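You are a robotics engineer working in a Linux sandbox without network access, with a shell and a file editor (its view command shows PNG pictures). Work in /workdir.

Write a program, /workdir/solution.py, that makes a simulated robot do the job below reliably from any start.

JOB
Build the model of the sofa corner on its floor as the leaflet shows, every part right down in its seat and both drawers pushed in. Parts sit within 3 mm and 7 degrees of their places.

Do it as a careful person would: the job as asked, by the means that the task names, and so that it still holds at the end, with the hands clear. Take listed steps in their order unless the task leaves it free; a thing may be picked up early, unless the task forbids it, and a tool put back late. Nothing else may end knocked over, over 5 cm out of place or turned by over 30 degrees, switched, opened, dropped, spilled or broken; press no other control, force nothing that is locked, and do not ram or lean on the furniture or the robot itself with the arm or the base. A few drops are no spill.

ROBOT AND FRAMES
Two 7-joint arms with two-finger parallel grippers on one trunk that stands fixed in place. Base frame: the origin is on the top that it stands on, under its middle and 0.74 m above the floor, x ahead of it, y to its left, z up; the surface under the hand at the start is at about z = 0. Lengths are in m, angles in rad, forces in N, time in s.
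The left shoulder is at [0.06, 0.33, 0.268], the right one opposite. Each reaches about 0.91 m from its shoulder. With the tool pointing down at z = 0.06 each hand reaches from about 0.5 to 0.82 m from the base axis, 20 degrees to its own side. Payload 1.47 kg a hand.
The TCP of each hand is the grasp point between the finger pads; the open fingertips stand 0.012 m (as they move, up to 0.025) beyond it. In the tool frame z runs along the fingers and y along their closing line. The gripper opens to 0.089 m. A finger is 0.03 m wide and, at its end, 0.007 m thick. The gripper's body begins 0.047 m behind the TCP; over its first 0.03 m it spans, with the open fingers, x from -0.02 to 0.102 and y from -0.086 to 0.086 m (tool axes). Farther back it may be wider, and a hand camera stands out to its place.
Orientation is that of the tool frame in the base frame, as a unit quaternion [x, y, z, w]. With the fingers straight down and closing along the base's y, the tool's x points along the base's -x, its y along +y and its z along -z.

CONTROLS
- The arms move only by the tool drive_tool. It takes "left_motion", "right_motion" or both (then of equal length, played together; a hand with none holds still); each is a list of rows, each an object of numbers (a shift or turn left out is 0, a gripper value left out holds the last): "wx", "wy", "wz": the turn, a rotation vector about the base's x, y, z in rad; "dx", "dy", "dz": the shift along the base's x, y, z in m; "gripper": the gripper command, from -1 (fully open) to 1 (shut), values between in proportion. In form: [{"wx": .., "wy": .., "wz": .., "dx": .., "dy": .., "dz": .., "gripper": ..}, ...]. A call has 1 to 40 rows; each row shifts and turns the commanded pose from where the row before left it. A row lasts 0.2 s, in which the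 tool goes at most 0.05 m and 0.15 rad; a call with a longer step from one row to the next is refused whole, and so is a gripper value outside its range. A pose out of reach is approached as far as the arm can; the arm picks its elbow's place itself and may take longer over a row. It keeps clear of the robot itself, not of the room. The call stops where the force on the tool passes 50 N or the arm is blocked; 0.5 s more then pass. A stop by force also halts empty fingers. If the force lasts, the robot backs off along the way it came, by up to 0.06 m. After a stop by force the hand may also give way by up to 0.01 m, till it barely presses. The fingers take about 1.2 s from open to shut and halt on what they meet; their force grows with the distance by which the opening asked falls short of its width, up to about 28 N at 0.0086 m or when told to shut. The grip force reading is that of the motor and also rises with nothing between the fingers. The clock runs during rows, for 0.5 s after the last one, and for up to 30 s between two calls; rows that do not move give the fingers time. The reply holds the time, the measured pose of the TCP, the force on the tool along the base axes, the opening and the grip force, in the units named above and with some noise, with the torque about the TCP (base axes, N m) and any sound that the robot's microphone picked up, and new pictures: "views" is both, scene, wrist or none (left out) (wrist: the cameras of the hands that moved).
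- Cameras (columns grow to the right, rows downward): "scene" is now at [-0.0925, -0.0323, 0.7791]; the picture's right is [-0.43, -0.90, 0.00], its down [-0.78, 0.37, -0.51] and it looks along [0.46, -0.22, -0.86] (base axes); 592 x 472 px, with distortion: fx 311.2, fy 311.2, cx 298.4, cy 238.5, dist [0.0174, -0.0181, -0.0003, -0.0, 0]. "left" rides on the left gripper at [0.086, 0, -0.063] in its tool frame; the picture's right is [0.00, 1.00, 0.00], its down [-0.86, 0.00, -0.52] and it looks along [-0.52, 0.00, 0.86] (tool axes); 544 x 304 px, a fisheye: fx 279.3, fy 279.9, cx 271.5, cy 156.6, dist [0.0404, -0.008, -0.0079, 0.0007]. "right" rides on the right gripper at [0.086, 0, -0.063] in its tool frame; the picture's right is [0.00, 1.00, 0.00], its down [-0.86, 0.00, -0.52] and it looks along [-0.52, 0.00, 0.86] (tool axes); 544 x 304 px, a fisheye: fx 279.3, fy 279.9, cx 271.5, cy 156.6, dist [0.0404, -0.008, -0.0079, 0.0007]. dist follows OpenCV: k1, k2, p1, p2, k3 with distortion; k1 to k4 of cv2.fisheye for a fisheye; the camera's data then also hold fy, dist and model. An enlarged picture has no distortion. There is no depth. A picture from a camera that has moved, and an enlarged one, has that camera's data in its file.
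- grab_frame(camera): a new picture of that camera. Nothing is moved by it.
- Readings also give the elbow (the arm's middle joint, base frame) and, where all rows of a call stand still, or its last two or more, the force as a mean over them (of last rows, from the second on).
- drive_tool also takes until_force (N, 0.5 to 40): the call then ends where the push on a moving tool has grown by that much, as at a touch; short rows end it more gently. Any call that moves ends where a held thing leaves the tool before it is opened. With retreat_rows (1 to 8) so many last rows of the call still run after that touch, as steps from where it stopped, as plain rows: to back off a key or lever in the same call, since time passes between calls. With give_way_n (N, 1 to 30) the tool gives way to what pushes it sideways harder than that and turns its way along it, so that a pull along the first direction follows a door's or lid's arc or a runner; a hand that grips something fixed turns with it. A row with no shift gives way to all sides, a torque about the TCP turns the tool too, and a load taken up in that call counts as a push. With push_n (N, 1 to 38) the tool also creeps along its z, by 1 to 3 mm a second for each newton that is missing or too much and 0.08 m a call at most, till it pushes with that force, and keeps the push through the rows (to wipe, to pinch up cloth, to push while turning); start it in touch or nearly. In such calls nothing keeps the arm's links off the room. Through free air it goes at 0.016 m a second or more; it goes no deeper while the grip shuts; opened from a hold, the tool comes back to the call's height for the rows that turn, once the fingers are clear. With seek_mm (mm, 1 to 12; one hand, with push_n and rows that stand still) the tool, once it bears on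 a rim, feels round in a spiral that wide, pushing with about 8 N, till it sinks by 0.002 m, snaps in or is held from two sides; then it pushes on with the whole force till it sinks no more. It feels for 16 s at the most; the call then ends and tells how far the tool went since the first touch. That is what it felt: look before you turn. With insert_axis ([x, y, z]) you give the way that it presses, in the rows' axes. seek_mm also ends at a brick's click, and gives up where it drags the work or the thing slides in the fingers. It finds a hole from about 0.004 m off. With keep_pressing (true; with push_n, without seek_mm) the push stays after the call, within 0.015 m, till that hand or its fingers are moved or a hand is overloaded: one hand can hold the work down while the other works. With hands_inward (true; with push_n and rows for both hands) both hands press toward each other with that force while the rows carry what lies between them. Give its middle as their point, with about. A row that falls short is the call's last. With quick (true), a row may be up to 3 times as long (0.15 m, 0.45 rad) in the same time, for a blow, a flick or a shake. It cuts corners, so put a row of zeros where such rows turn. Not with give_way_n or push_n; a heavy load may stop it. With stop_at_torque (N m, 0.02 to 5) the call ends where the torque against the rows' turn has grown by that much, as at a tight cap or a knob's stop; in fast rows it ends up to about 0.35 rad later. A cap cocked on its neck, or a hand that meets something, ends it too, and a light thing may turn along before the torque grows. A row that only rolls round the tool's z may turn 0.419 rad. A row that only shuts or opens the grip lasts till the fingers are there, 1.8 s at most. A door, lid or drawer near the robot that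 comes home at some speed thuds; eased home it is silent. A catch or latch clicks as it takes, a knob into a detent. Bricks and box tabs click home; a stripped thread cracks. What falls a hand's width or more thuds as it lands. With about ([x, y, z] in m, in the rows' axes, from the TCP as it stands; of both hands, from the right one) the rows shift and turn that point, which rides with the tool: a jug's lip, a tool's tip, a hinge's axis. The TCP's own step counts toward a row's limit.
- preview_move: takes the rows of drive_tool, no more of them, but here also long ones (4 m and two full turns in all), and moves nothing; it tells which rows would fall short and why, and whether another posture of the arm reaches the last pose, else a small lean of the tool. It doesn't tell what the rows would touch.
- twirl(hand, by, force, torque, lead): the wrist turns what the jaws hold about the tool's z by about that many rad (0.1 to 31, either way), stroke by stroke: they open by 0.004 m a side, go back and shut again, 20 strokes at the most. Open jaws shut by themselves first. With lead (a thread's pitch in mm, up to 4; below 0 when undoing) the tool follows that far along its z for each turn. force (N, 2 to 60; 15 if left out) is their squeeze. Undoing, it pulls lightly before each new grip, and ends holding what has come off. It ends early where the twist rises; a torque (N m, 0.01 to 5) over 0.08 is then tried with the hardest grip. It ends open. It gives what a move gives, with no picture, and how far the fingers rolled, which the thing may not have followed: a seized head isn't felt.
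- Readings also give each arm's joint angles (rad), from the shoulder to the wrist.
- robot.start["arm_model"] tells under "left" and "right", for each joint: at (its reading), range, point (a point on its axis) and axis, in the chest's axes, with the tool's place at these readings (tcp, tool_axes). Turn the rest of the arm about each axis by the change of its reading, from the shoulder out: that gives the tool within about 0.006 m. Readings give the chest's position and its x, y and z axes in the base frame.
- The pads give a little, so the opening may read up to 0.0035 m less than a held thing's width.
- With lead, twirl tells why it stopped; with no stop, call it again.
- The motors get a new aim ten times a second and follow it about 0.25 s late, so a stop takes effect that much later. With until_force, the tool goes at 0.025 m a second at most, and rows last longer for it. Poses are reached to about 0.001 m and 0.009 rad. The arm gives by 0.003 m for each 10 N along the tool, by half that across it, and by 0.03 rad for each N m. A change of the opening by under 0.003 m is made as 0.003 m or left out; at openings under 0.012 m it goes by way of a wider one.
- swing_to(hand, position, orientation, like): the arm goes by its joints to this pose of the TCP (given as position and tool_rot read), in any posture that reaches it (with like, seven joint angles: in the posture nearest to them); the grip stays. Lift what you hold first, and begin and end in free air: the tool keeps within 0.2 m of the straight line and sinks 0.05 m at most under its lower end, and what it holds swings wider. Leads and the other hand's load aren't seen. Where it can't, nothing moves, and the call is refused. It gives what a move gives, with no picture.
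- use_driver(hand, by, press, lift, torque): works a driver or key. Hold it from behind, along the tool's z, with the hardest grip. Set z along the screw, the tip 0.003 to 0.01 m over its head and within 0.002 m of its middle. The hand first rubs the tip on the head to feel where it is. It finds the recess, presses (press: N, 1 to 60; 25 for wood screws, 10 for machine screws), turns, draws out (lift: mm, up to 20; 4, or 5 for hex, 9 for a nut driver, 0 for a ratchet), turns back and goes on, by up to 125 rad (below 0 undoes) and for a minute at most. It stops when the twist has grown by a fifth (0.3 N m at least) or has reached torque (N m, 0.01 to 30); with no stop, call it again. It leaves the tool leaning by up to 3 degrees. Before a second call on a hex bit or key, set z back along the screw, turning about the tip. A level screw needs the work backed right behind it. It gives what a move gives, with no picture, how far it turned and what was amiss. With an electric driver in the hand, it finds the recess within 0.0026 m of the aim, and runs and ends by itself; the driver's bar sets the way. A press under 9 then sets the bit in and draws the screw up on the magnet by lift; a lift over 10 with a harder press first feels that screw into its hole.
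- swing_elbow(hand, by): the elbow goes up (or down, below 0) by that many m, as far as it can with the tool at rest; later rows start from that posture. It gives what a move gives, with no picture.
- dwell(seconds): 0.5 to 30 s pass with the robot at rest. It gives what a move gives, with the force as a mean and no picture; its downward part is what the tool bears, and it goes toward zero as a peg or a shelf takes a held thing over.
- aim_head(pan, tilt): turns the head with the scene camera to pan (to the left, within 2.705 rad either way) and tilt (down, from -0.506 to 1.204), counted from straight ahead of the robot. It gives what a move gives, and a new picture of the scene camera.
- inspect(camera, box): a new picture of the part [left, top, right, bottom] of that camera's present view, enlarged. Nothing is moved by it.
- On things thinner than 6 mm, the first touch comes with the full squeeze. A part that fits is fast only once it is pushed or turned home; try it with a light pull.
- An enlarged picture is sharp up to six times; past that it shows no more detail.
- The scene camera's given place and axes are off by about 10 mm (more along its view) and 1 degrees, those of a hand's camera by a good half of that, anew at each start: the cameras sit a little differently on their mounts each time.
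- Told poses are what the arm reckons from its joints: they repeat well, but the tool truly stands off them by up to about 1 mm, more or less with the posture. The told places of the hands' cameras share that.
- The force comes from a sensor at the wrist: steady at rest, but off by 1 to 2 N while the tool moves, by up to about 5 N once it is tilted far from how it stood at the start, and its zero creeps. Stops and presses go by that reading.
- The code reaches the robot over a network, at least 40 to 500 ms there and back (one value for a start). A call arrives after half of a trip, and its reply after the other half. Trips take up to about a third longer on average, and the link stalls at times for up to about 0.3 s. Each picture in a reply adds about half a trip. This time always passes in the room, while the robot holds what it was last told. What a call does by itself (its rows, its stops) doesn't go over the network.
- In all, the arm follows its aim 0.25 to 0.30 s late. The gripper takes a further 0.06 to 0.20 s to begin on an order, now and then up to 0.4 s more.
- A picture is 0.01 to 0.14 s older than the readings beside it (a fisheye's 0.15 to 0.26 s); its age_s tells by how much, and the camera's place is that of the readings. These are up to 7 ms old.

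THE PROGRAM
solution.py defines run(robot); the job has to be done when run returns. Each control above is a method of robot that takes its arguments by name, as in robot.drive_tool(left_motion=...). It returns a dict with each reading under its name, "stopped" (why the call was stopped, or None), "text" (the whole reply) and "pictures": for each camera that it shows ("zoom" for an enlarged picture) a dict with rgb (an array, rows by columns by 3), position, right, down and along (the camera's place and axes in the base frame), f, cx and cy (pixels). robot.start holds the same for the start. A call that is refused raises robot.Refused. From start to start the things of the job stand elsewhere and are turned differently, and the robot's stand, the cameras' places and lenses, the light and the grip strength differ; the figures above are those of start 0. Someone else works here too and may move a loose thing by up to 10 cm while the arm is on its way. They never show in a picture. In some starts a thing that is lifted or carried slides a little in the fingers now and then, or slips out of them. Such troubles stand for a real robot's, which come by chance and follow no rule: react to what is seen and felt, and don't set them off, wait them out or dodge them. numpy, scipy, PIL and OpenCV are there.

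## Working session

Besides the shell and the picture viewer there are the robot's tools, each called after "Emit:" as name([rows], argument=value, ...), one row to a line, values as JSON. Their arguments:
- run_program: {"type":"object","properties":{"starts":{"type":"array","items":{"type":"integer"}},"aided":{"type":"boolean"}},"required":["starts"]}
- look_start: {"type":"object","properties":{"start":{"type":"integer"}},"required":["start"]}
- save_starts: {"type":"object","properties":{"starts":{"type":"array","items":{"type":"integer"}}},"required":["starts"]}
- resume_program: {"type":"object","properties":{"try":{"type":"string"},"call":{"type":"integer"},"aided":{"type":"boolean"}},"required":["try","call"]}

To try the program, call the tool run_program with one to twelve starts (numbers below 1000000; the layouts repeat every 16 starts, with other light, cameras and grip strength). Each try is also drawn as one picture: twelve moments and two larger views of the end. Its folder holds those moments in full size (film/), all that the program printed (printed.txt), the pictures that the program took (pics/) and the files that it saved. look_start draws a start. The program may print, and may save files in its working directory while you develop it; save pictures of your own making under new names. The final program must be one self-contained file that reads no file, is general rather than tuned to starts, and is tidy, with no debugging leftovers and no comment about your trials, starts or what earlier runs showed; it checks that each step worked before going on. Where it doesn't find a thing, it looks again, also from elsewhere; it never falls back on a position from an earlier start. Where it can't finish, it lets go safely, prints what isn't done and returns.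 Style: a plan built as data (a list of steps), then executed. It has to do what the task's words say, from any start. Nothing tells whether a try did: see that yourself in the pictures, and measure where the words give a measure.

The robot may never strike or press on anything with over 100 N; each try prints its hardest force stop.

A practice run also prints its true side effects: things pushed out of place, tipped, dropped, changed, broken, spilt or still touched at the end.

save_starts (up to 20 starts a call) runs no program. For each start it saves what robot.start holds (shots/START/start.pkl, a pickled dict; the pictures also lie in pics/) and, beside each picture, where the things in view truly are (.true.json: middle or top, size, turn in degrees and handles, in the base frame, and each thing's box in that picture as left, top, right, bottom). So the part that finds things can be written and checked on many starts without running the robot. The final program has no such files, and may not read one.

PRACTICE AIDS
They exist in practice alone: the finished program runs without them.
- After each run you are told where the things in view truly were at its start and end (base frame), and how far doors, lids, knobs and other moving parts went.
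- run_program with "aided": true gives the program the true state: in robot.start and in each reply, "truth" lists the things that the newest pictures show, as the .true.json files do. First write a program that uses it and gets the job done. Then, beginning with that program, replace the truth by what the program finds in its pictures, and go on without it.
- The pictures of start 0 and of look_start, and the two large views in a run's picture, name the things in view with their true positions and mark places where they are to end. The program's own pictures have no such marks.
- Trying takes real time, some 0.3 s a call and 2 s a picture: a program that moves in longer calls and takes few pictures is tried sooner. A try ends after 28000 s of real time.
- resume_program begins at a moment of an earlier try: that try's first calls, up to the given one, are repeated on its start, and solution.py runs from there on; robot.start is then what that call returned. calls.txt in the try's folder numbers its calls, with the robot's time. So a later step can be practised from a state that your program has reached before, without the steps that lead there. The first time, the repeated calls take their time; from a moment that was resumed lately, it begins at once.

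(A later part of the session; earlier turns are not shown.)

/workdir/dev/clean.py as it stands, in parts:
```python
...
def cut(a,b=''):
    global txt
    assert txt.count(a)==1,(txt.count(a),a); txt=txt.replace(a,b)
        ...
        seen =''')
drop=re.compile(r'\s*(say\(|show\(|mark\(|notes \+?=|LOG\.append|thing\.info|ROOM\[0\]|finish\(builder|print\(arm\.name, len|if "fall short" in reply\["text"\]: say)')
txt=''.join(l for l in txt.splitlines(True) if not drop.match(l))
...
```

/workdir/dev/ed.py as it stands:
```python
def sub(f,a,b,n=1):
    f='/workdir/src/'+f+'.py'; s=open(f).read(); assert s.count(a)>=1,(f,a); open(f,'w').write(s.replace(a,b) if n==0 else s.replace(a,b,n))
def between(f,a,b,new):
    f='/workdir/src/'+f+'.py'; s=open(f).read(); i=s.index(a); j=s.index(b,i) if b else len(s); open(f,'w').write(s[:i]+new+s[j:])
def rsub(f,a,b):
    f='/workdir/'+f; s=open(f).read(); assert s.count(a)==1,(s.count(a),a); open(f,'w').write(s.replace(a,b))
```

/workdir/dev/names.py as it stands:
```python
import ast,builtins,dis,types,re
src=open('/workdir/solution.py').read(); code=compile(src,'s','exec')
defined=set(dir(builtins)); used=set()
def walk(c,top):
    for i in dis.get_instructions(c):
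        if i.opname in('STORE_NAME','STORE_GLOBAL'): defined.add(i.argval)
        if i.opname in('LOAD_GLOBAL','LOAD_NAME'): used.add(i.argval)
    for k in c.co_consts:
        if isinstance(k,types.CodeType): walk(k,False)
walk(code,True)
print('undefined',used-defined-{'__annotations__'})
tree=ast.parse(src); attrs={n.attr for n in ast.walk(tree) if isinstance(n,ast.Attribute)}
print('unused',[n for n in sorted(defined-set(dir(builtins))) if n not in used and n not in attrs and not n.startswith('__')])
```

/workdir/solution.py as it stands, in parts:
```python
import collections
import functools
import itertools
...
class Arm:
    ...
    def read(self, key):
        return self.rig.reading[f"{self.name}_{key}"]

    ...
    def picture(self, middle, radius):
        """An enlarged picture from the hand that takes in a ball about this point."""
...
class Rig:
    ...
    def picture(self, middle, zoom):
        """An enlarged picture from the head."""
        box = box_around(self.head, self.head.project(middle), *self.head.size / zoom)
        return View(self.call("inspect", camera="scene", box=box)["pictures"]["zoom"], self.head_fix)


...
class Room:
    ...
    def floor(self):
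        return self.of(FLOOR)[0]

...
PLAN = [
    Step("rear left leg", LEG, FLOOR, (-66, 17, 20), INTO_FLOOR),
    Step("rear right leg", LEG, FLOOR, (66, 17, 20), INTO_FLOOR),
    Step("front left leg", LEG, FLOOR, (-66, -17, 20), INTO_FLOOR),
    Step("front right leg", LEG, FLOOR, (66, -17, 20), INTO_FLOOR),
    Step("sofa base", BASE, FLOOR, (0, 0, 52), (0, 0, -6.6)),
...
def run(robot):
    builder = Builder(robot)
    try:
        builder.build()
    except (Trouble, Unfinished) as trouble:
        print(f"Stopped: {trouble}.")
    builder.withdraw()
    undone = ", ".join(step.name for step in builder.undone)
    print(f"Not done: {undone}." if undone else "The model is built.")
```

```bash
cd /workdir; cat src/j_work.py
```

```text
# ---------------------------------------------------------------------------
# Picking up, carrying and seating
# ---------------------------------------------------------------------------

LIGHT, TOUCH, FIRM = 2.5, 5.0, 12.0     # N: the sofa and the lamp rock under more than a touch
CREEP = 1.2 * MM        # a row's length where a touch is expected
LOW_HOVER = 7 * MM      # how far before the mouth of the seat the last picture is taken
SEATED = 1.5 * MM       # how far short of the end of its way a part may stop
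ENTERED = 2.5 * MM      # from this depth on a round part stands in its seat
BOTH_ENDS_IN = 3 * MM   # with no more than this to go, neither end of the window is on the rim of its slot
SAG = 20 * MM           # how far a part may have slid in the fingers unseen
PECKS = np.array([(0, 0), (0, 0), (1.3, 0), (-1.3, 0), (0, 1.1), (0, -1.1)]) * MM
# The window's way into its long slot: one end first, and that against the slot's end while the other comes down.
HOOKED = [frame((x * MM, 0, z * MM), (0, tip, 0)) for x, z, tip in ((-6, 17.5, 0.05), (-6, 9, 0.05), (1.7, 9, 0.05), (1.7, 3.5, 0))]
NOSED, BORNE = 5.5 * MM, 20 * MM        # how deep a drawer is past the rim of its opening, and where it lies level in it unheld
HIGH, MIDWAY, LOW = 1.1 * MM, 0.5 * MM, -0.1 * MM       # how far over the floor of the opening a drawer enters, goes on, and leaves
SIDEBOARD_HEIGHT = 78 * MM
ROCKED = 3.2 * MM       # how far the sideboard's top goes back at most under a drawer that enters


def fit_held(view, kind, hold, slack, cover, start=(0,) * 6, steps=None, settled=lambda hold: hold):
    """Fit a held part's shifts along the pads, across them and down, and its turns about these; returns the hold and the fit.

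    settled sets each hold that is tried right by what else is known of it.
    """
    down = unit(-view.tool[2, :3] * (1, 0, 1))
    axes = frame(turn=np.c_[np.cross((0, 1, 0), down), (0, 1, 0), down]) @ frame((0, 0, 0.015))

    def changed(x):
        return settled(hold @ axes @ inv(axes @ twist(x)))

    search = None if steps is None else (steps, steps.max(0) @ np.repeat((1, 2 * kind.shape.radius), 3) + 2 * MM, 0.6 * MM)
    found = fit([view], kind.shape, lambda v, x: inv(changed(x) @ inv(v.tool) @ v.T), start, np.array(slack) * MM, cover, search, (0.7, 0.4, 0.3))
    return changed(found.x), found


def refit_held(view, kind, hold, cover):
    """The hold as a picture shows it: as it was, slid down, or also tipped in the fingers; and the fit.

    One picture tells these only roughly, so a change has to be several times its standard error.
    """
    best = fit_held(view, kind, hold, (0.3, 0.4, 0.3, 4, 6, 8), cover)
    notes = [best[1].match]
    is_long = kind.shape.radius > 0.08
    for tips, (give, tip), freedom, times in (((0,), (0.4, 6), 2, 4), ((-0.14, 0, 0.14), (0.6, 70), 4, 2 if is_long else 6)):
        if best[1].match > 0.88:
            break
        steps = grid((0, 1), (0, 1), (4 * MM, 1 * MM), (0, 1), (tip * MM, 0.02), (0, 1))
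        moved = max((fit_held(view, kind, hold, (give, 0.4, 5, 5, tip, 8), cover, (0, 0, sag * MM, 0, turn, 0), steps)
                     for sag in (1, 9, 17) for turn in tips), key=lambda pair: pair[1].evidence)
        if moved[1].match > best[1].match + 0.12 and abs(moved[1].x[freedom]) > times * moved[1].spread[freedom]:
            best = moved
        notes += [moved[1].x[[2, 4]] * 1e3, moved[1].match]
    say("held", kind.name, best[1].x * 1e3, *notes)
    return best


def holding(carry):
    return abs(carry.arm.gap - carry.width + 1.5 * MM) < 3.5 * MM


def check_hold(carry):
    """Note where the carried part is now; raises Lost if it has left the fingers."""
    carry.thing.pose = carry.arm.tool @ inv(carry.hold)
    if not holding(carry) or "left the tool" in (carry.arm.rig.reading["stopped"] or ""):
        say("slip", carry.arm.gap * 1e3, carry.arm.rig.reading["stopped"], carry.thing.middle * 1e3)
        raise Lost(carry.thing, "slipped out of the fingers")


class Blocked(Trouble):
    """A carry can't be done in the way planned."""

    def __init__(self, carry, what, blame):
        super().__init__(f"the {carry.arm.name} hand can't {what} the {carry.thing.kind.name} that way", blame)


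class Worker:
    """Does the handling of one part at a time."""

    def __init__(self, room, mover):
        self.room, self.mover = room, mover
        self.carry = None       # the carry under way, from shutting the fingers to opening them

    def free_hand(self):
        """Put back what a hand still holds after a mishap."""
        carry, self.carry = self.carry, None
        if carry and holding(carry):
            check_hold(carry)
            self.put_back(carry)

    def look_at(self, arm, thing):
        """Set the pose of a loose thing right from a picture close by; False if the picture doesn't bear it out."""
        view = arm.picture(thing.middle, thing.kind.shape.radius + 0.035)
        found, result = refit(thing, [view], self.room.cover([thing]), 8 * MM, 10 * DEG)
        if thing.kind is WINDOW:
            found = refit_end(found, view)
        say("look", thing.kind.name, (found.middle - thing.middle) * 1e3, yaw_of(found.pose @ inv(thing.pose)) / DEG, result.match, result.seen)
        show("look", view, [found])
        if result.match < SURE - 0.1 * min(self.room.times_lost(found), 2):
            return False
        thing.pose = found.pose
        return True

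    def approach(self, carry):
        try:
            arrived = self.mover.visit(carry.arm, raised(carry.grasp, carry.look), carry.opening)
        except Trouble as trouble:
            print(f"On the way to the {carry.thing.kind.name}: {trouble}.")
            arrived = False
        if not arrived:
            raise Blocked(carry, "reach", carry.stances[:1])

    def pick(self, carry):
        """Take hold of the part from above it; its hold in the carry is then the measured one."""
        arm, thing, planned = carry.arm, carry.thing, carry.grasp
        if not self.look_at(arm, thing):
            raise Lost(thing, "is not where it was seen", carry.stances[:1])
        gaps = carry.width, carry.opening
        for other in self.room.loose():
            if other is not thing and hand_room(carry.grasp[None], gaps, other.blocks)[0] < 6 * MM:
                self.look_at(arm, other)
        change = step_between(planned, carry.grasp)
        if norm(change[:3]) > 0.012 or norm(change[3:]) > 0.25 or hand_room(carry.grasp[None], gaps, self.room.blocks([thing]))[0] < 1 * MM:
            raise Trouble(f"the {thing.kind.name} needs another grasp")
        if not arm.can_follow([raised(carry.grasp, carry.look - 0.012), carry.grasp]):
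            raise Blocked(carry, "reach", carry.stances[:1])
        arm.drive(raised(carry.grasp, carry.look - 0.012), rest=0)
        if arm.drive(carry.grasp, pace=0.005, until_force=TOUCH) and norm(step_between(carry.grasp, arm.tool)[:3]) > 1.5 * MM:
            say("stopped", step_between(carry.grasp, arm.tool) * 1e3, arm.force, arm.read("ft_torque"))
            arm.drive(raised(carry.grasp, carry.look))
            raise Lost(thing, "could not be reached without a touch", carry.stances[:1])
        thing.pose, carry.spin = thing.pose @ carry.spin, np.eye(4)
        self.grip(carry)

    def shove(self, carry):
        """Bear on the part's top or on the ground behind it with the shut fingers, and move them along."""
        arm, start, end = carry.arm, carry.grasp, carry.landing @ carry.hold
        if not arm.can_follow([start, end]):
            raise Blocked(carry, "reach", carry.stances[:1])
        arm.drive(raised(start, 0.01), pace=0.02, rest=0, until_force=TOUCH)
        if arm.drive(raised(start, -0.01), pace=2 * MM, rest=0, until_force=3.0):
            arm.drive(shifted(arm.aim, end[:3, 3] - start[:3, 3]), pace=3 * MM, push_n=5)
            carry.thing.pose = carry.landing
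        arm.drive(raised(arm.aim, carry.look), pace=0.015)

    def grip(self, carry):
        """Shut the fingers, which square and centre the part, and measure where along the pads it sits."""
        arm, thing = carry.arm, carry.thing
        arm.set_gap(0.0)
        view = arm.picture(thing.middle, thing.kind.shape.radius + 0.008)
        off = step_between(np.eye(4), inv(thing.pose @ carry.hold) @ view.tool)
        expected = carry.hold @ twist(off * (1, 0, 1, 0, 1, 0) - (0, np.median(arm.centres), 0, 0, 0, 0))
        steps = grid((2.5 * MM, 0.5 * MM), (0.5 * MM, 0.5 * MM), *[(0, 1)] * 4)
        hold, result = fit_held(view, thing.kind, expected, (1.5, 0.4, 0.3, 3, 4, 6), self.room.cover([thing]), steps=steps)
        say("grip", arm.gap * 1e3, carry.width * 1e3, result.x * 1e3, np.median(arm.centres) * 1e3, result.match, result.seen)
        show("grip", view, [Thing(thing.kind, view.tool @ inv(hold))])
        if not holding(carry) or (result.seen >= 0.15 and result.match < 0.45):
            self.let_go(arm, min(max(carry.opening, arm.gap + 8 * MM), OPEN), carry.look * UP)
            raise Lost(thing, "could not be gripped", carry.stances[:1])
        if result.match > 0.85 and result.spread[1] < 0.2 * MM:
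            arm.centres.append(np.median(arm.centres) + result.x[1])
        carry.hold = hold if result.seen >= 0.15 else expected
        thing.pose = carry.origin = view.tool @ inv(carry.hold)
        self.carry = carry

    def let_go(self, arm, gap, away):
        arm.set_gap(gap)
        self.carry = None
        arm.drive(shifted(arm.aim, away), pace=0.015)

    def transport(self, carry, pose):
        """Carry the part to a pose; False if there is no way."""
        try:
            arrived = self.mover.go(carry.arm, pose @ carry.hold, carry.width, (carry.thing, inv(carry.hold)))
        except Trouble as trouble:
            print(f"On the way with the {carry.thing.kind.name}: {trouble}.")
            arrived = False
        check_hold(carry)
        return arrived

    def bring(self, carry):
        """Carry the part to just before its landing."""
        stances = carry.stances
        if not carry.lined_up and not self.transport(carry, shifted(carry.landing, carry.standoff)):
            raise Blocked(carry, "carry", stances)

    def put_back(self, carry):
        """Stand the part where it was taken from or, if there is no way there, on what is under it."""
        if norm(carry.thing.pose[:3, 3] - carry.origin[:3, 3]) < 3 * MM or self.transport(carry, raised(carry.origin, SAG + 5 * MM)):
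            self.set_down(carry, carry.origin, carry.opening)
        else:
            self.set_down(carry, raised(carry.thing.pose, -carry.thing.corners[:, 2].min()), carry.opening)
            raise Lost(carry.thing, "had to be left on the way")

    def set_down(self, carry, pose, release):
        """Lower the carried part from above a pose till it touches, and let go."""
        arm, thing = carry.arm, carry.thing
        view = arm.picture(thing.middle, thing.kind.shape.radius + 0.03)
        carry.hold, result = refit_held(view, thing.kind, carry.hold, ())
        goal, leeway = pose @ carry.hold, 4 * MM if result.match > FAIR else SAG
        if arm.aim[2, 3] < goal[2, 3] + leeway or not arm.drive(raised(goal, leeway), pace=0.005, until_force=TOUCH):
            arm.drive(raised(goal, -leeway), pace=CREEP, rest=0, until_force=LIGHT)
        check_hold(carry)
        say("set down", step_between(goal, arm.tool) * 1e3)
        thing.pose = pose
        self.let_go(arm, release, 0.04 * UP)
        if result.match < SURE or abs(result.x[4]) > 0.04:
            raise Lost(thing, "may have toppled")

    def sight(self, view, thing, carrier):
        """The carrier's pose as this view shows it, where the camera's own errors are those for the part."""
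        floor = self.room.floor
        error, result = floor_error(view, floor.pose, self.room.cover([floor]))
        seen = error @ floor.pose
        say("floor", result.x * 1e3, result.spread[:3] * 1e3, result.match, result.seen)
        if carrier is not floor:
            cover = [(shape, error @ pose) for shape, pose in self.room.cover([carrier, thing])] + [(thing.kind.shape, thing.pose)]
            slack = np.array([1.5, 1.5, 0.4, 2, 2, 1e-3 if carrier.kind.turns == ROUND else 10]) * MM
            seen, result = fit_near(view, carrier.kind.shape, error @ carrier.pose, slack, cover)
            say("carrier", result.x * 1e3, result.spread[:3] * 1e3, result.match, result.seen)
            if result.seen > 0.1 and result.match < 0.55:
                raise Disturbed(f"the {carrier.kind.name} doesn't look as it did")
        return seen

    def sight_held(self, carry):
        """A picture of the carried part and its seat, by which the hold is set right."""
        arm, thing = carry.arm, carry.thing
        check_hold(carry)
        view = arm.picture(carry.landing[:3, 3], 0.11)
        carry.hold, result = refit_held(view, thing.kind, carry.hold, self.room.cover([thing]))
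        thing.pose = view.tool @ inv(carry.hold)
        show("seat", view, [thing])
        if result.seen > 0.1 and result.match < FAIR:
            raise Trouble(f"the {thing.kind.name} has shifted in the fingers", carry.stances[1:])
        return view

    def sight_seat(self, carry, carrier):
        """The tool frame at which the held part is in its seat, from a picture of both."""
        return self.sight(self.sight_held(carry), carry.thing, carrier) @ inv(carrier.pose) @ carry.landing @ carry.hold

    def peck(self, carry, carrier, depth):
        """Lower the carried part into its seat, trying a little to each side if need be; False if it doesn't go in.

        A round part sinks home by itself once it has entered. It tips in the fingers when dragged, so only flat ones feel for the seat.
        """
        arm, goal = carry.arm, self.sight_seat(carry, carrier)
        if carry.standoff[2] > depth + LOW_HOVER + 6 * MM:
            arm.drive(raised(goal, carry.standoff[2] - 3 * MM), rest=0)
            arm.drive(raised(goal, depth + LOW_HOVER), pace=0.005, rest=2, until_force=TOUCH)
            goal = self.sight_seat(carry, carrier)
        is_round, hooked, firm = carry.thing.kind.turns == ROUND, carry.thing.kind is WINDOW, carrier.kind is FLOOR
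        sideways = unit(np.cross(UP, goal[:3, 1]))
        force = TOUCH if not firm else FIRM if is_round else (TOUCH + FIRM) / 2
        for count, aside in enumerate(PECKS):
            aim = shifted(goal, aside @ [sideways, np.cross(sideways, UP)])
            above, *way = aim @ inv(carry.hold) @ HOOKED @ carry.hold if hooked else [raised(aim, depth + 2.5 * MM)]
            arm.drive(raised(above, 3.5 * MM), above, pace=0.005, until_force=force)
            check_hold(carry)
            stopped = arm.drive([*way, raised(aim, (-1.5 if firm else -3) * MM)], pace=CREEP, rest=0, until_force=force)
            check_hold(carry)
            short = arm.tool[2, 3] - goal[2, 3]
            say("insert", bool(stopped), "short", short * 1e3, "off", step_between(goal, arm.tool) * 1e3, arm.force)
            if count and firm and not (is_round or hooked) and short > SEATED:
                arm.play([{}] * 2, push_n=10, seek_mm=3, insert_axis=[0, 0, -1])
                check_hold(carry)
                short = arm.tool[2, 3] - goal[2, 3]
                say("seek", step_between(goal, arm.tool) * 1e3, arm.rig.reading["stopped"])
            if short < (depth - ENTERED if is_round else BOTH_ENDS_IN if hooked else SEATED):
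                return True
            arm.drive(raised(arm.aim, max(depth - short, 0) + LOW_HOVER), pace=0.004, rest=2)
            goal = self.sight_seat(carry, carrier)
        return False

    def lower_in(self, carry, carrier, depth):
        """Stand the carried part in its seat, and let go."""
        try:
            if not self.peck(carry, carrier, depth):
                carry.thing.doubt = True
                raise Disturbed(f"the {carry.thing.kind.name} doesn't go into its seat", carry.stances[1:])
        except Trouble:
            carry.arm.drive(raised(carry.landing, carry.standoff[2] + 5 * MM) @ carry.hold, pace=0.01)
            raise
        self.let_go(carry.arm, carry.release, 0.012 * UP)

    def sight_top(self, view, sideboard):
        """The sideboard's pose as the outline of its top shows it from close above, or None."""
        steps = grid((2.5 * MM, 0.5 * MM), (7 * MM, 0.5 * MM), *[(0, 1)] * 3, (0.01, 0.01))
        cover = [(thing.kind.shape, thing.pose) for thing in self.room.of(VASE)]
        result = fit([view], SIDEBOARD_TOP, lambda v, x: inv(v.T) @ sideboard.pose @ twist(x), np.zeros(6),
                     np.array([1.5, 4, 0.1, 0.5, 0.5, 10]) * MM, cover, (steps, 9 * MM, 0.4 * MM), (0.7, 0.4, 0.4))
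        say("top", result.x * 1e3, result.match, result.seen)
        show("top", view, [Thing(SIDEBOARD, sideboard.pose @ twist(result.x))])
        return sideboard.pose @ twist(result.x) if result.match > 0.5 else None

    def feel_hold(self, carry, sideboard):
        """Set the hold on a drawer right by a touch on the free half of the sideboard's top, and its tilt by a picture.

        Returns the picture if it bears the touch out.
        """
        arm, start, top = carry.arm, carry.arm.aim, sideboard.pose @ frame((-24 * MM, -5.5 * MM, SIDEBOARD_HEIGHT))
        over = raised(top @ carry.hold, 10 * MM)
        up, sideways = (axis * (axis @ (over - start)[:3, 3]) for axis in (UP, top[:3, 0]))
        corners = [shifted(start, up), shifted(start, up + sideways)]
        arm.drive(*corners, over, rest=0)
        touched = arm.drive(raised(top @ carry.hold, -4 * MM), pace=CREEP, rest=0, until_force=LIGHT)
        touch = arm.tool
        arm.drive(over, *corners[::-1], start, rest=2)
        check_hold(carry)
        if not touched:
            raise Disturbed("the sideboard's top is not to be felt")

        def settled(hold):
            return raised(hold, Thing(DRAWER, touch @ inv(hold)).corners[:, 2].min() - top[2, 3])

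        say("touch", (settled(carry.hold) - carry.hold)[2, 3] * 1e3)
        view = arm.picture(carry.landing[:3, 3], 0.11)
        steps = grid((1 * MM, 0.5 * MM), *[(0, 1)] * 3, (0.06, 0.01), (0, 1))
        carry.hold, result = fit_held(view, DRAWER, carry.hold, (1, 0.4, 0.1, 4, 40, 8), self.room.cover([carry.thing]), steps=steps, settled=settled)
        say("tilt", result.x * 1e3, result.spread[4] * 1e3, result.match)
        show("tilt", view, [Thing(DRAWER, view.tool @ inv(carry.hold))])
        return view if result.match > SURE or result.seen < 0.1 else None

    def nose_in(self, carry, sideboard, entry):
        """Bring the end of a held drawer into its opening; returns the tool frame at which the drawer is home.

        The sideboard is light enough to go along with a drawer that rubs in it. It then tips clear
        of one that enters a little high, and of one that leaves a little low.
        """
        arm, way = carry.arm, unit(entry)
        for aside in np.outer((0, 0, 0.7 * MM, -0.7 * MM), np.cross(way, UP)):
            self.sight_held(carry)
            view = self.feel_hold(carry, sideboard)
            if view is None:
                continue
            before = self.sight_top(view, sideboard)
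            if before is None:
                break
            mouth = shifted(before @ inv(sideboard.pose) @ carry.landing @ carry.hold, aside - entry)
            arm.drive(shifted(mouth, HIGH * UP - 8 * MM * way), shifted(mouth, HIGH * UP - 3 * MM * way))
            stopped = arm.drive(shifted(mouth, HIGH * UP + NOSED * way), pace=CREEP, rest=2, until_force=LIGHT)
            check_hold(carry)
            after = self.sight_top(arm.picture(carry.landing[:3, 3], 0.11), sideboard)
            say("nose", bool(stopped), step_between(mouth, arm.tool) * 1e3, arm.force, after is not None and step_between(before, after)[:3] @ way * 1e3)
            if not stopped and after is not None and step_between(before, after)[:3] @ way < ROCKED:
                return shifted(mouth, entry)
            back = (arm.tool[:3, 3] - mouth[:3, 3]) @ way - 1.2 * MM
            arm.drive([shifted(mouth, LOW * UP + back * way), shifted(mouth, LOW * UP - 0.012 * way)], pace=2 * MM, rest=2)
        raise Disturbed("the drawer doesn't go into the sideboard", carry.stances[1:])

    def slide_in(self, carry, sideboard, entry):
        """Slide a drawer in till it rests in the sideboard, let go, and push it home by its knob with the shut fingers.

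        If it droops, the fingers lift the knob as they begin to push.
        """
        arm, way, home = carry.arm, unit(entry), carry.landing @ carry.hold
        if (home[:3, 3] - arm.tool[:3, 3]) @ way > norm(entry):
            home = self.nose_in(carry, sideboard, entry)
            stopped = arm.drive([shifted(home, share * BORNE * way - entry + MIDWAY * UP) for share in (0.5, 1)], pace=CREEP, until_force=LIGHT)
            say("borne", bool(stopped), step_between(home, arm.tool) * 1e3, arm.force)
        backs = np.arange(0, 40, 0.5) * MM
        clear = hand_room(np.array([frame((0, -back, 0)) @ carry.hold for back in backs]), [0.0], DRAWER.blocks) > 0
        behind, ahead = backs[clear.argmax()], (home[:3, 3] - arm.tool[:3, 3]) @ way
        self.let_go(arm, carry.release, -(behind + 4 * MM) * way)
        arm.set_gap(0.0)
        push = [shifted(arm.aim, 4 * MM * way), *(shifted(home, (past - behind) * way + MIDWAY * UP) for past in (-0.6 * ahead, 1 * MM))]
        stopped = arm.drive(push, pace=2 * MM, until_force=LIGHT)
        say("pushed", bool(stopped), behind * 1e3, step_between(home, arm.tool) * 1e3, arm.force)
        arm.drive(shifted(arm.aim, -0.012 * way), rest=0)

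    def seat(self, carry, carrier, entry):
        """Put the carried part home and let go; its pose is then the one that a last picture shows."""
        arm, thing = carry.arm, carry.thing
        if is_level(entry):
            self.slide_in(carry, carrier, entry)
        else:
            self.lower_in(carry, carrier, norm(entry))
        thing.pose = carry.landing
        arm.drive(raised(arm.aim, 0.04), rest=2)
        view = arm.picture(thing.middle, max(thing.kind.shape.radius + 0.03, 0.09))
        error = self.sight(view, thing, self.room.floor) @ inv(self.room.floor.pose)
        cover = [(shape, error @ pose) for shape, pose in self.room.cover([thing])]
        slack = np.array([2, 2, 1, 20, 20, 1e-3 if thing.kind.turns == ROUND else 20]) * MM
        pose, result = fit_freely(view, thing.kind.seated_shape, error @ carry.landing, slack, (1.5, 1, 0.6, 0.4), cover)
        say("after", result.x * 1e3, result.match, result.seen)
        show("after", view, [Thing(thing.kind, pose)])
        if result.match < SURE or result.seen < 0.1 or norm(result.x[:3]) > 2 * MM:
            raise Lost(thing, "is not clearly seen in its seat")
        thing.pose = inv(error) @ pose
```

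```bash
cd /workdir; python - <<'E'
exec(open('/workdir/dev/ed.py').read())
sub('a_geometry','import collections\n','''"""Build the model of the sofa corner on its floor.

Things are found by fitting their known shapes to the edges in the pictures. PLAN, at the end of the
file, lists the parts in the leaflet's order. For each one the robot chooses a hand and a grasp that suit
both where it lies and its seat, measures how it sits in the fingers, lowers or slides it in by feel,
and checks it in a picture. A part that has been moved or has slipped is looked for again.
"""
import collections
''')
sub('k_plan','''    except (Trouble, Unfinished) as trouble:
        print(f"Stopped: {trouble}.")
''','''    except Exception as trouble:        # whatever the cause, the hands are still to be freed
        print(f"Stopped: {trouble}.")
''')
rsub('dev/clean.py',"drop=re.compile","""cut('''    @property
    def force(self):
        return np.array(self.read("ft_force"))

''')
drop=re.compile""")
E
python dev/clean.py; python dev/names.py; cat dev/build.py; tail -15 solution.py
```

```text
attributes never read set()
functions never used {'__post_init__', 'run'}
2641 lines; longest 150
undefined set()
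unused ['run']
# usage: build.py [extra files or state pickles...]  -> solution.py = src/*.py + extras
import sys,glob,base64,zlib
txt=''.join(open(f).read() for f in sorted(glob.glob('/workdir/src/*.py')))
for f in sys.argv[1:]:
    if f.endswith('.pkl'):
        import pickle,re,json
        n=int(re.search(r'start(\d+)',f).group(1)); s=pickle.load(open(f,'rb'))
        s['arm_model']=s.get('arm_model') or pickle.load(open(f'/workdir/shots/{n%16}/start.pkl','rb'))['arm_model']
        txt+='\n\nSTATE='+repr(base64.b64encode(zlib.compress(pickle.dumps(s))))+'\n'
        t=f.split('state_')[1][:-4]; print('call',[l.split()[0] for l in open(f.split('state_')[0]+'calls.txt') if l.split()[1]==t])
    elif '=' in f: txt+='\n'+f+'\n'
    else: txt+='\n\n'+open(f).read()
open('/workdir/solution.py','w').write(txt); print(len(txt.splitlines()),'lines')
            try:
                action()
            except Trouble as trouble:
                print(f"While withdrawing: {trouble}.")


def run(robot):
    builder = Builder(robot)
    try:
        builder.build()
    except Exception as trouble:        # whatever the cause, the hands are still to be freed
        print(f"Stopped: {trouble}.")
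    builder.withdraw()
    undone = ", ".join(step.name for step in builder.undone)
    print(f"Not done: {undone}." if undone else "The model is built.")
```

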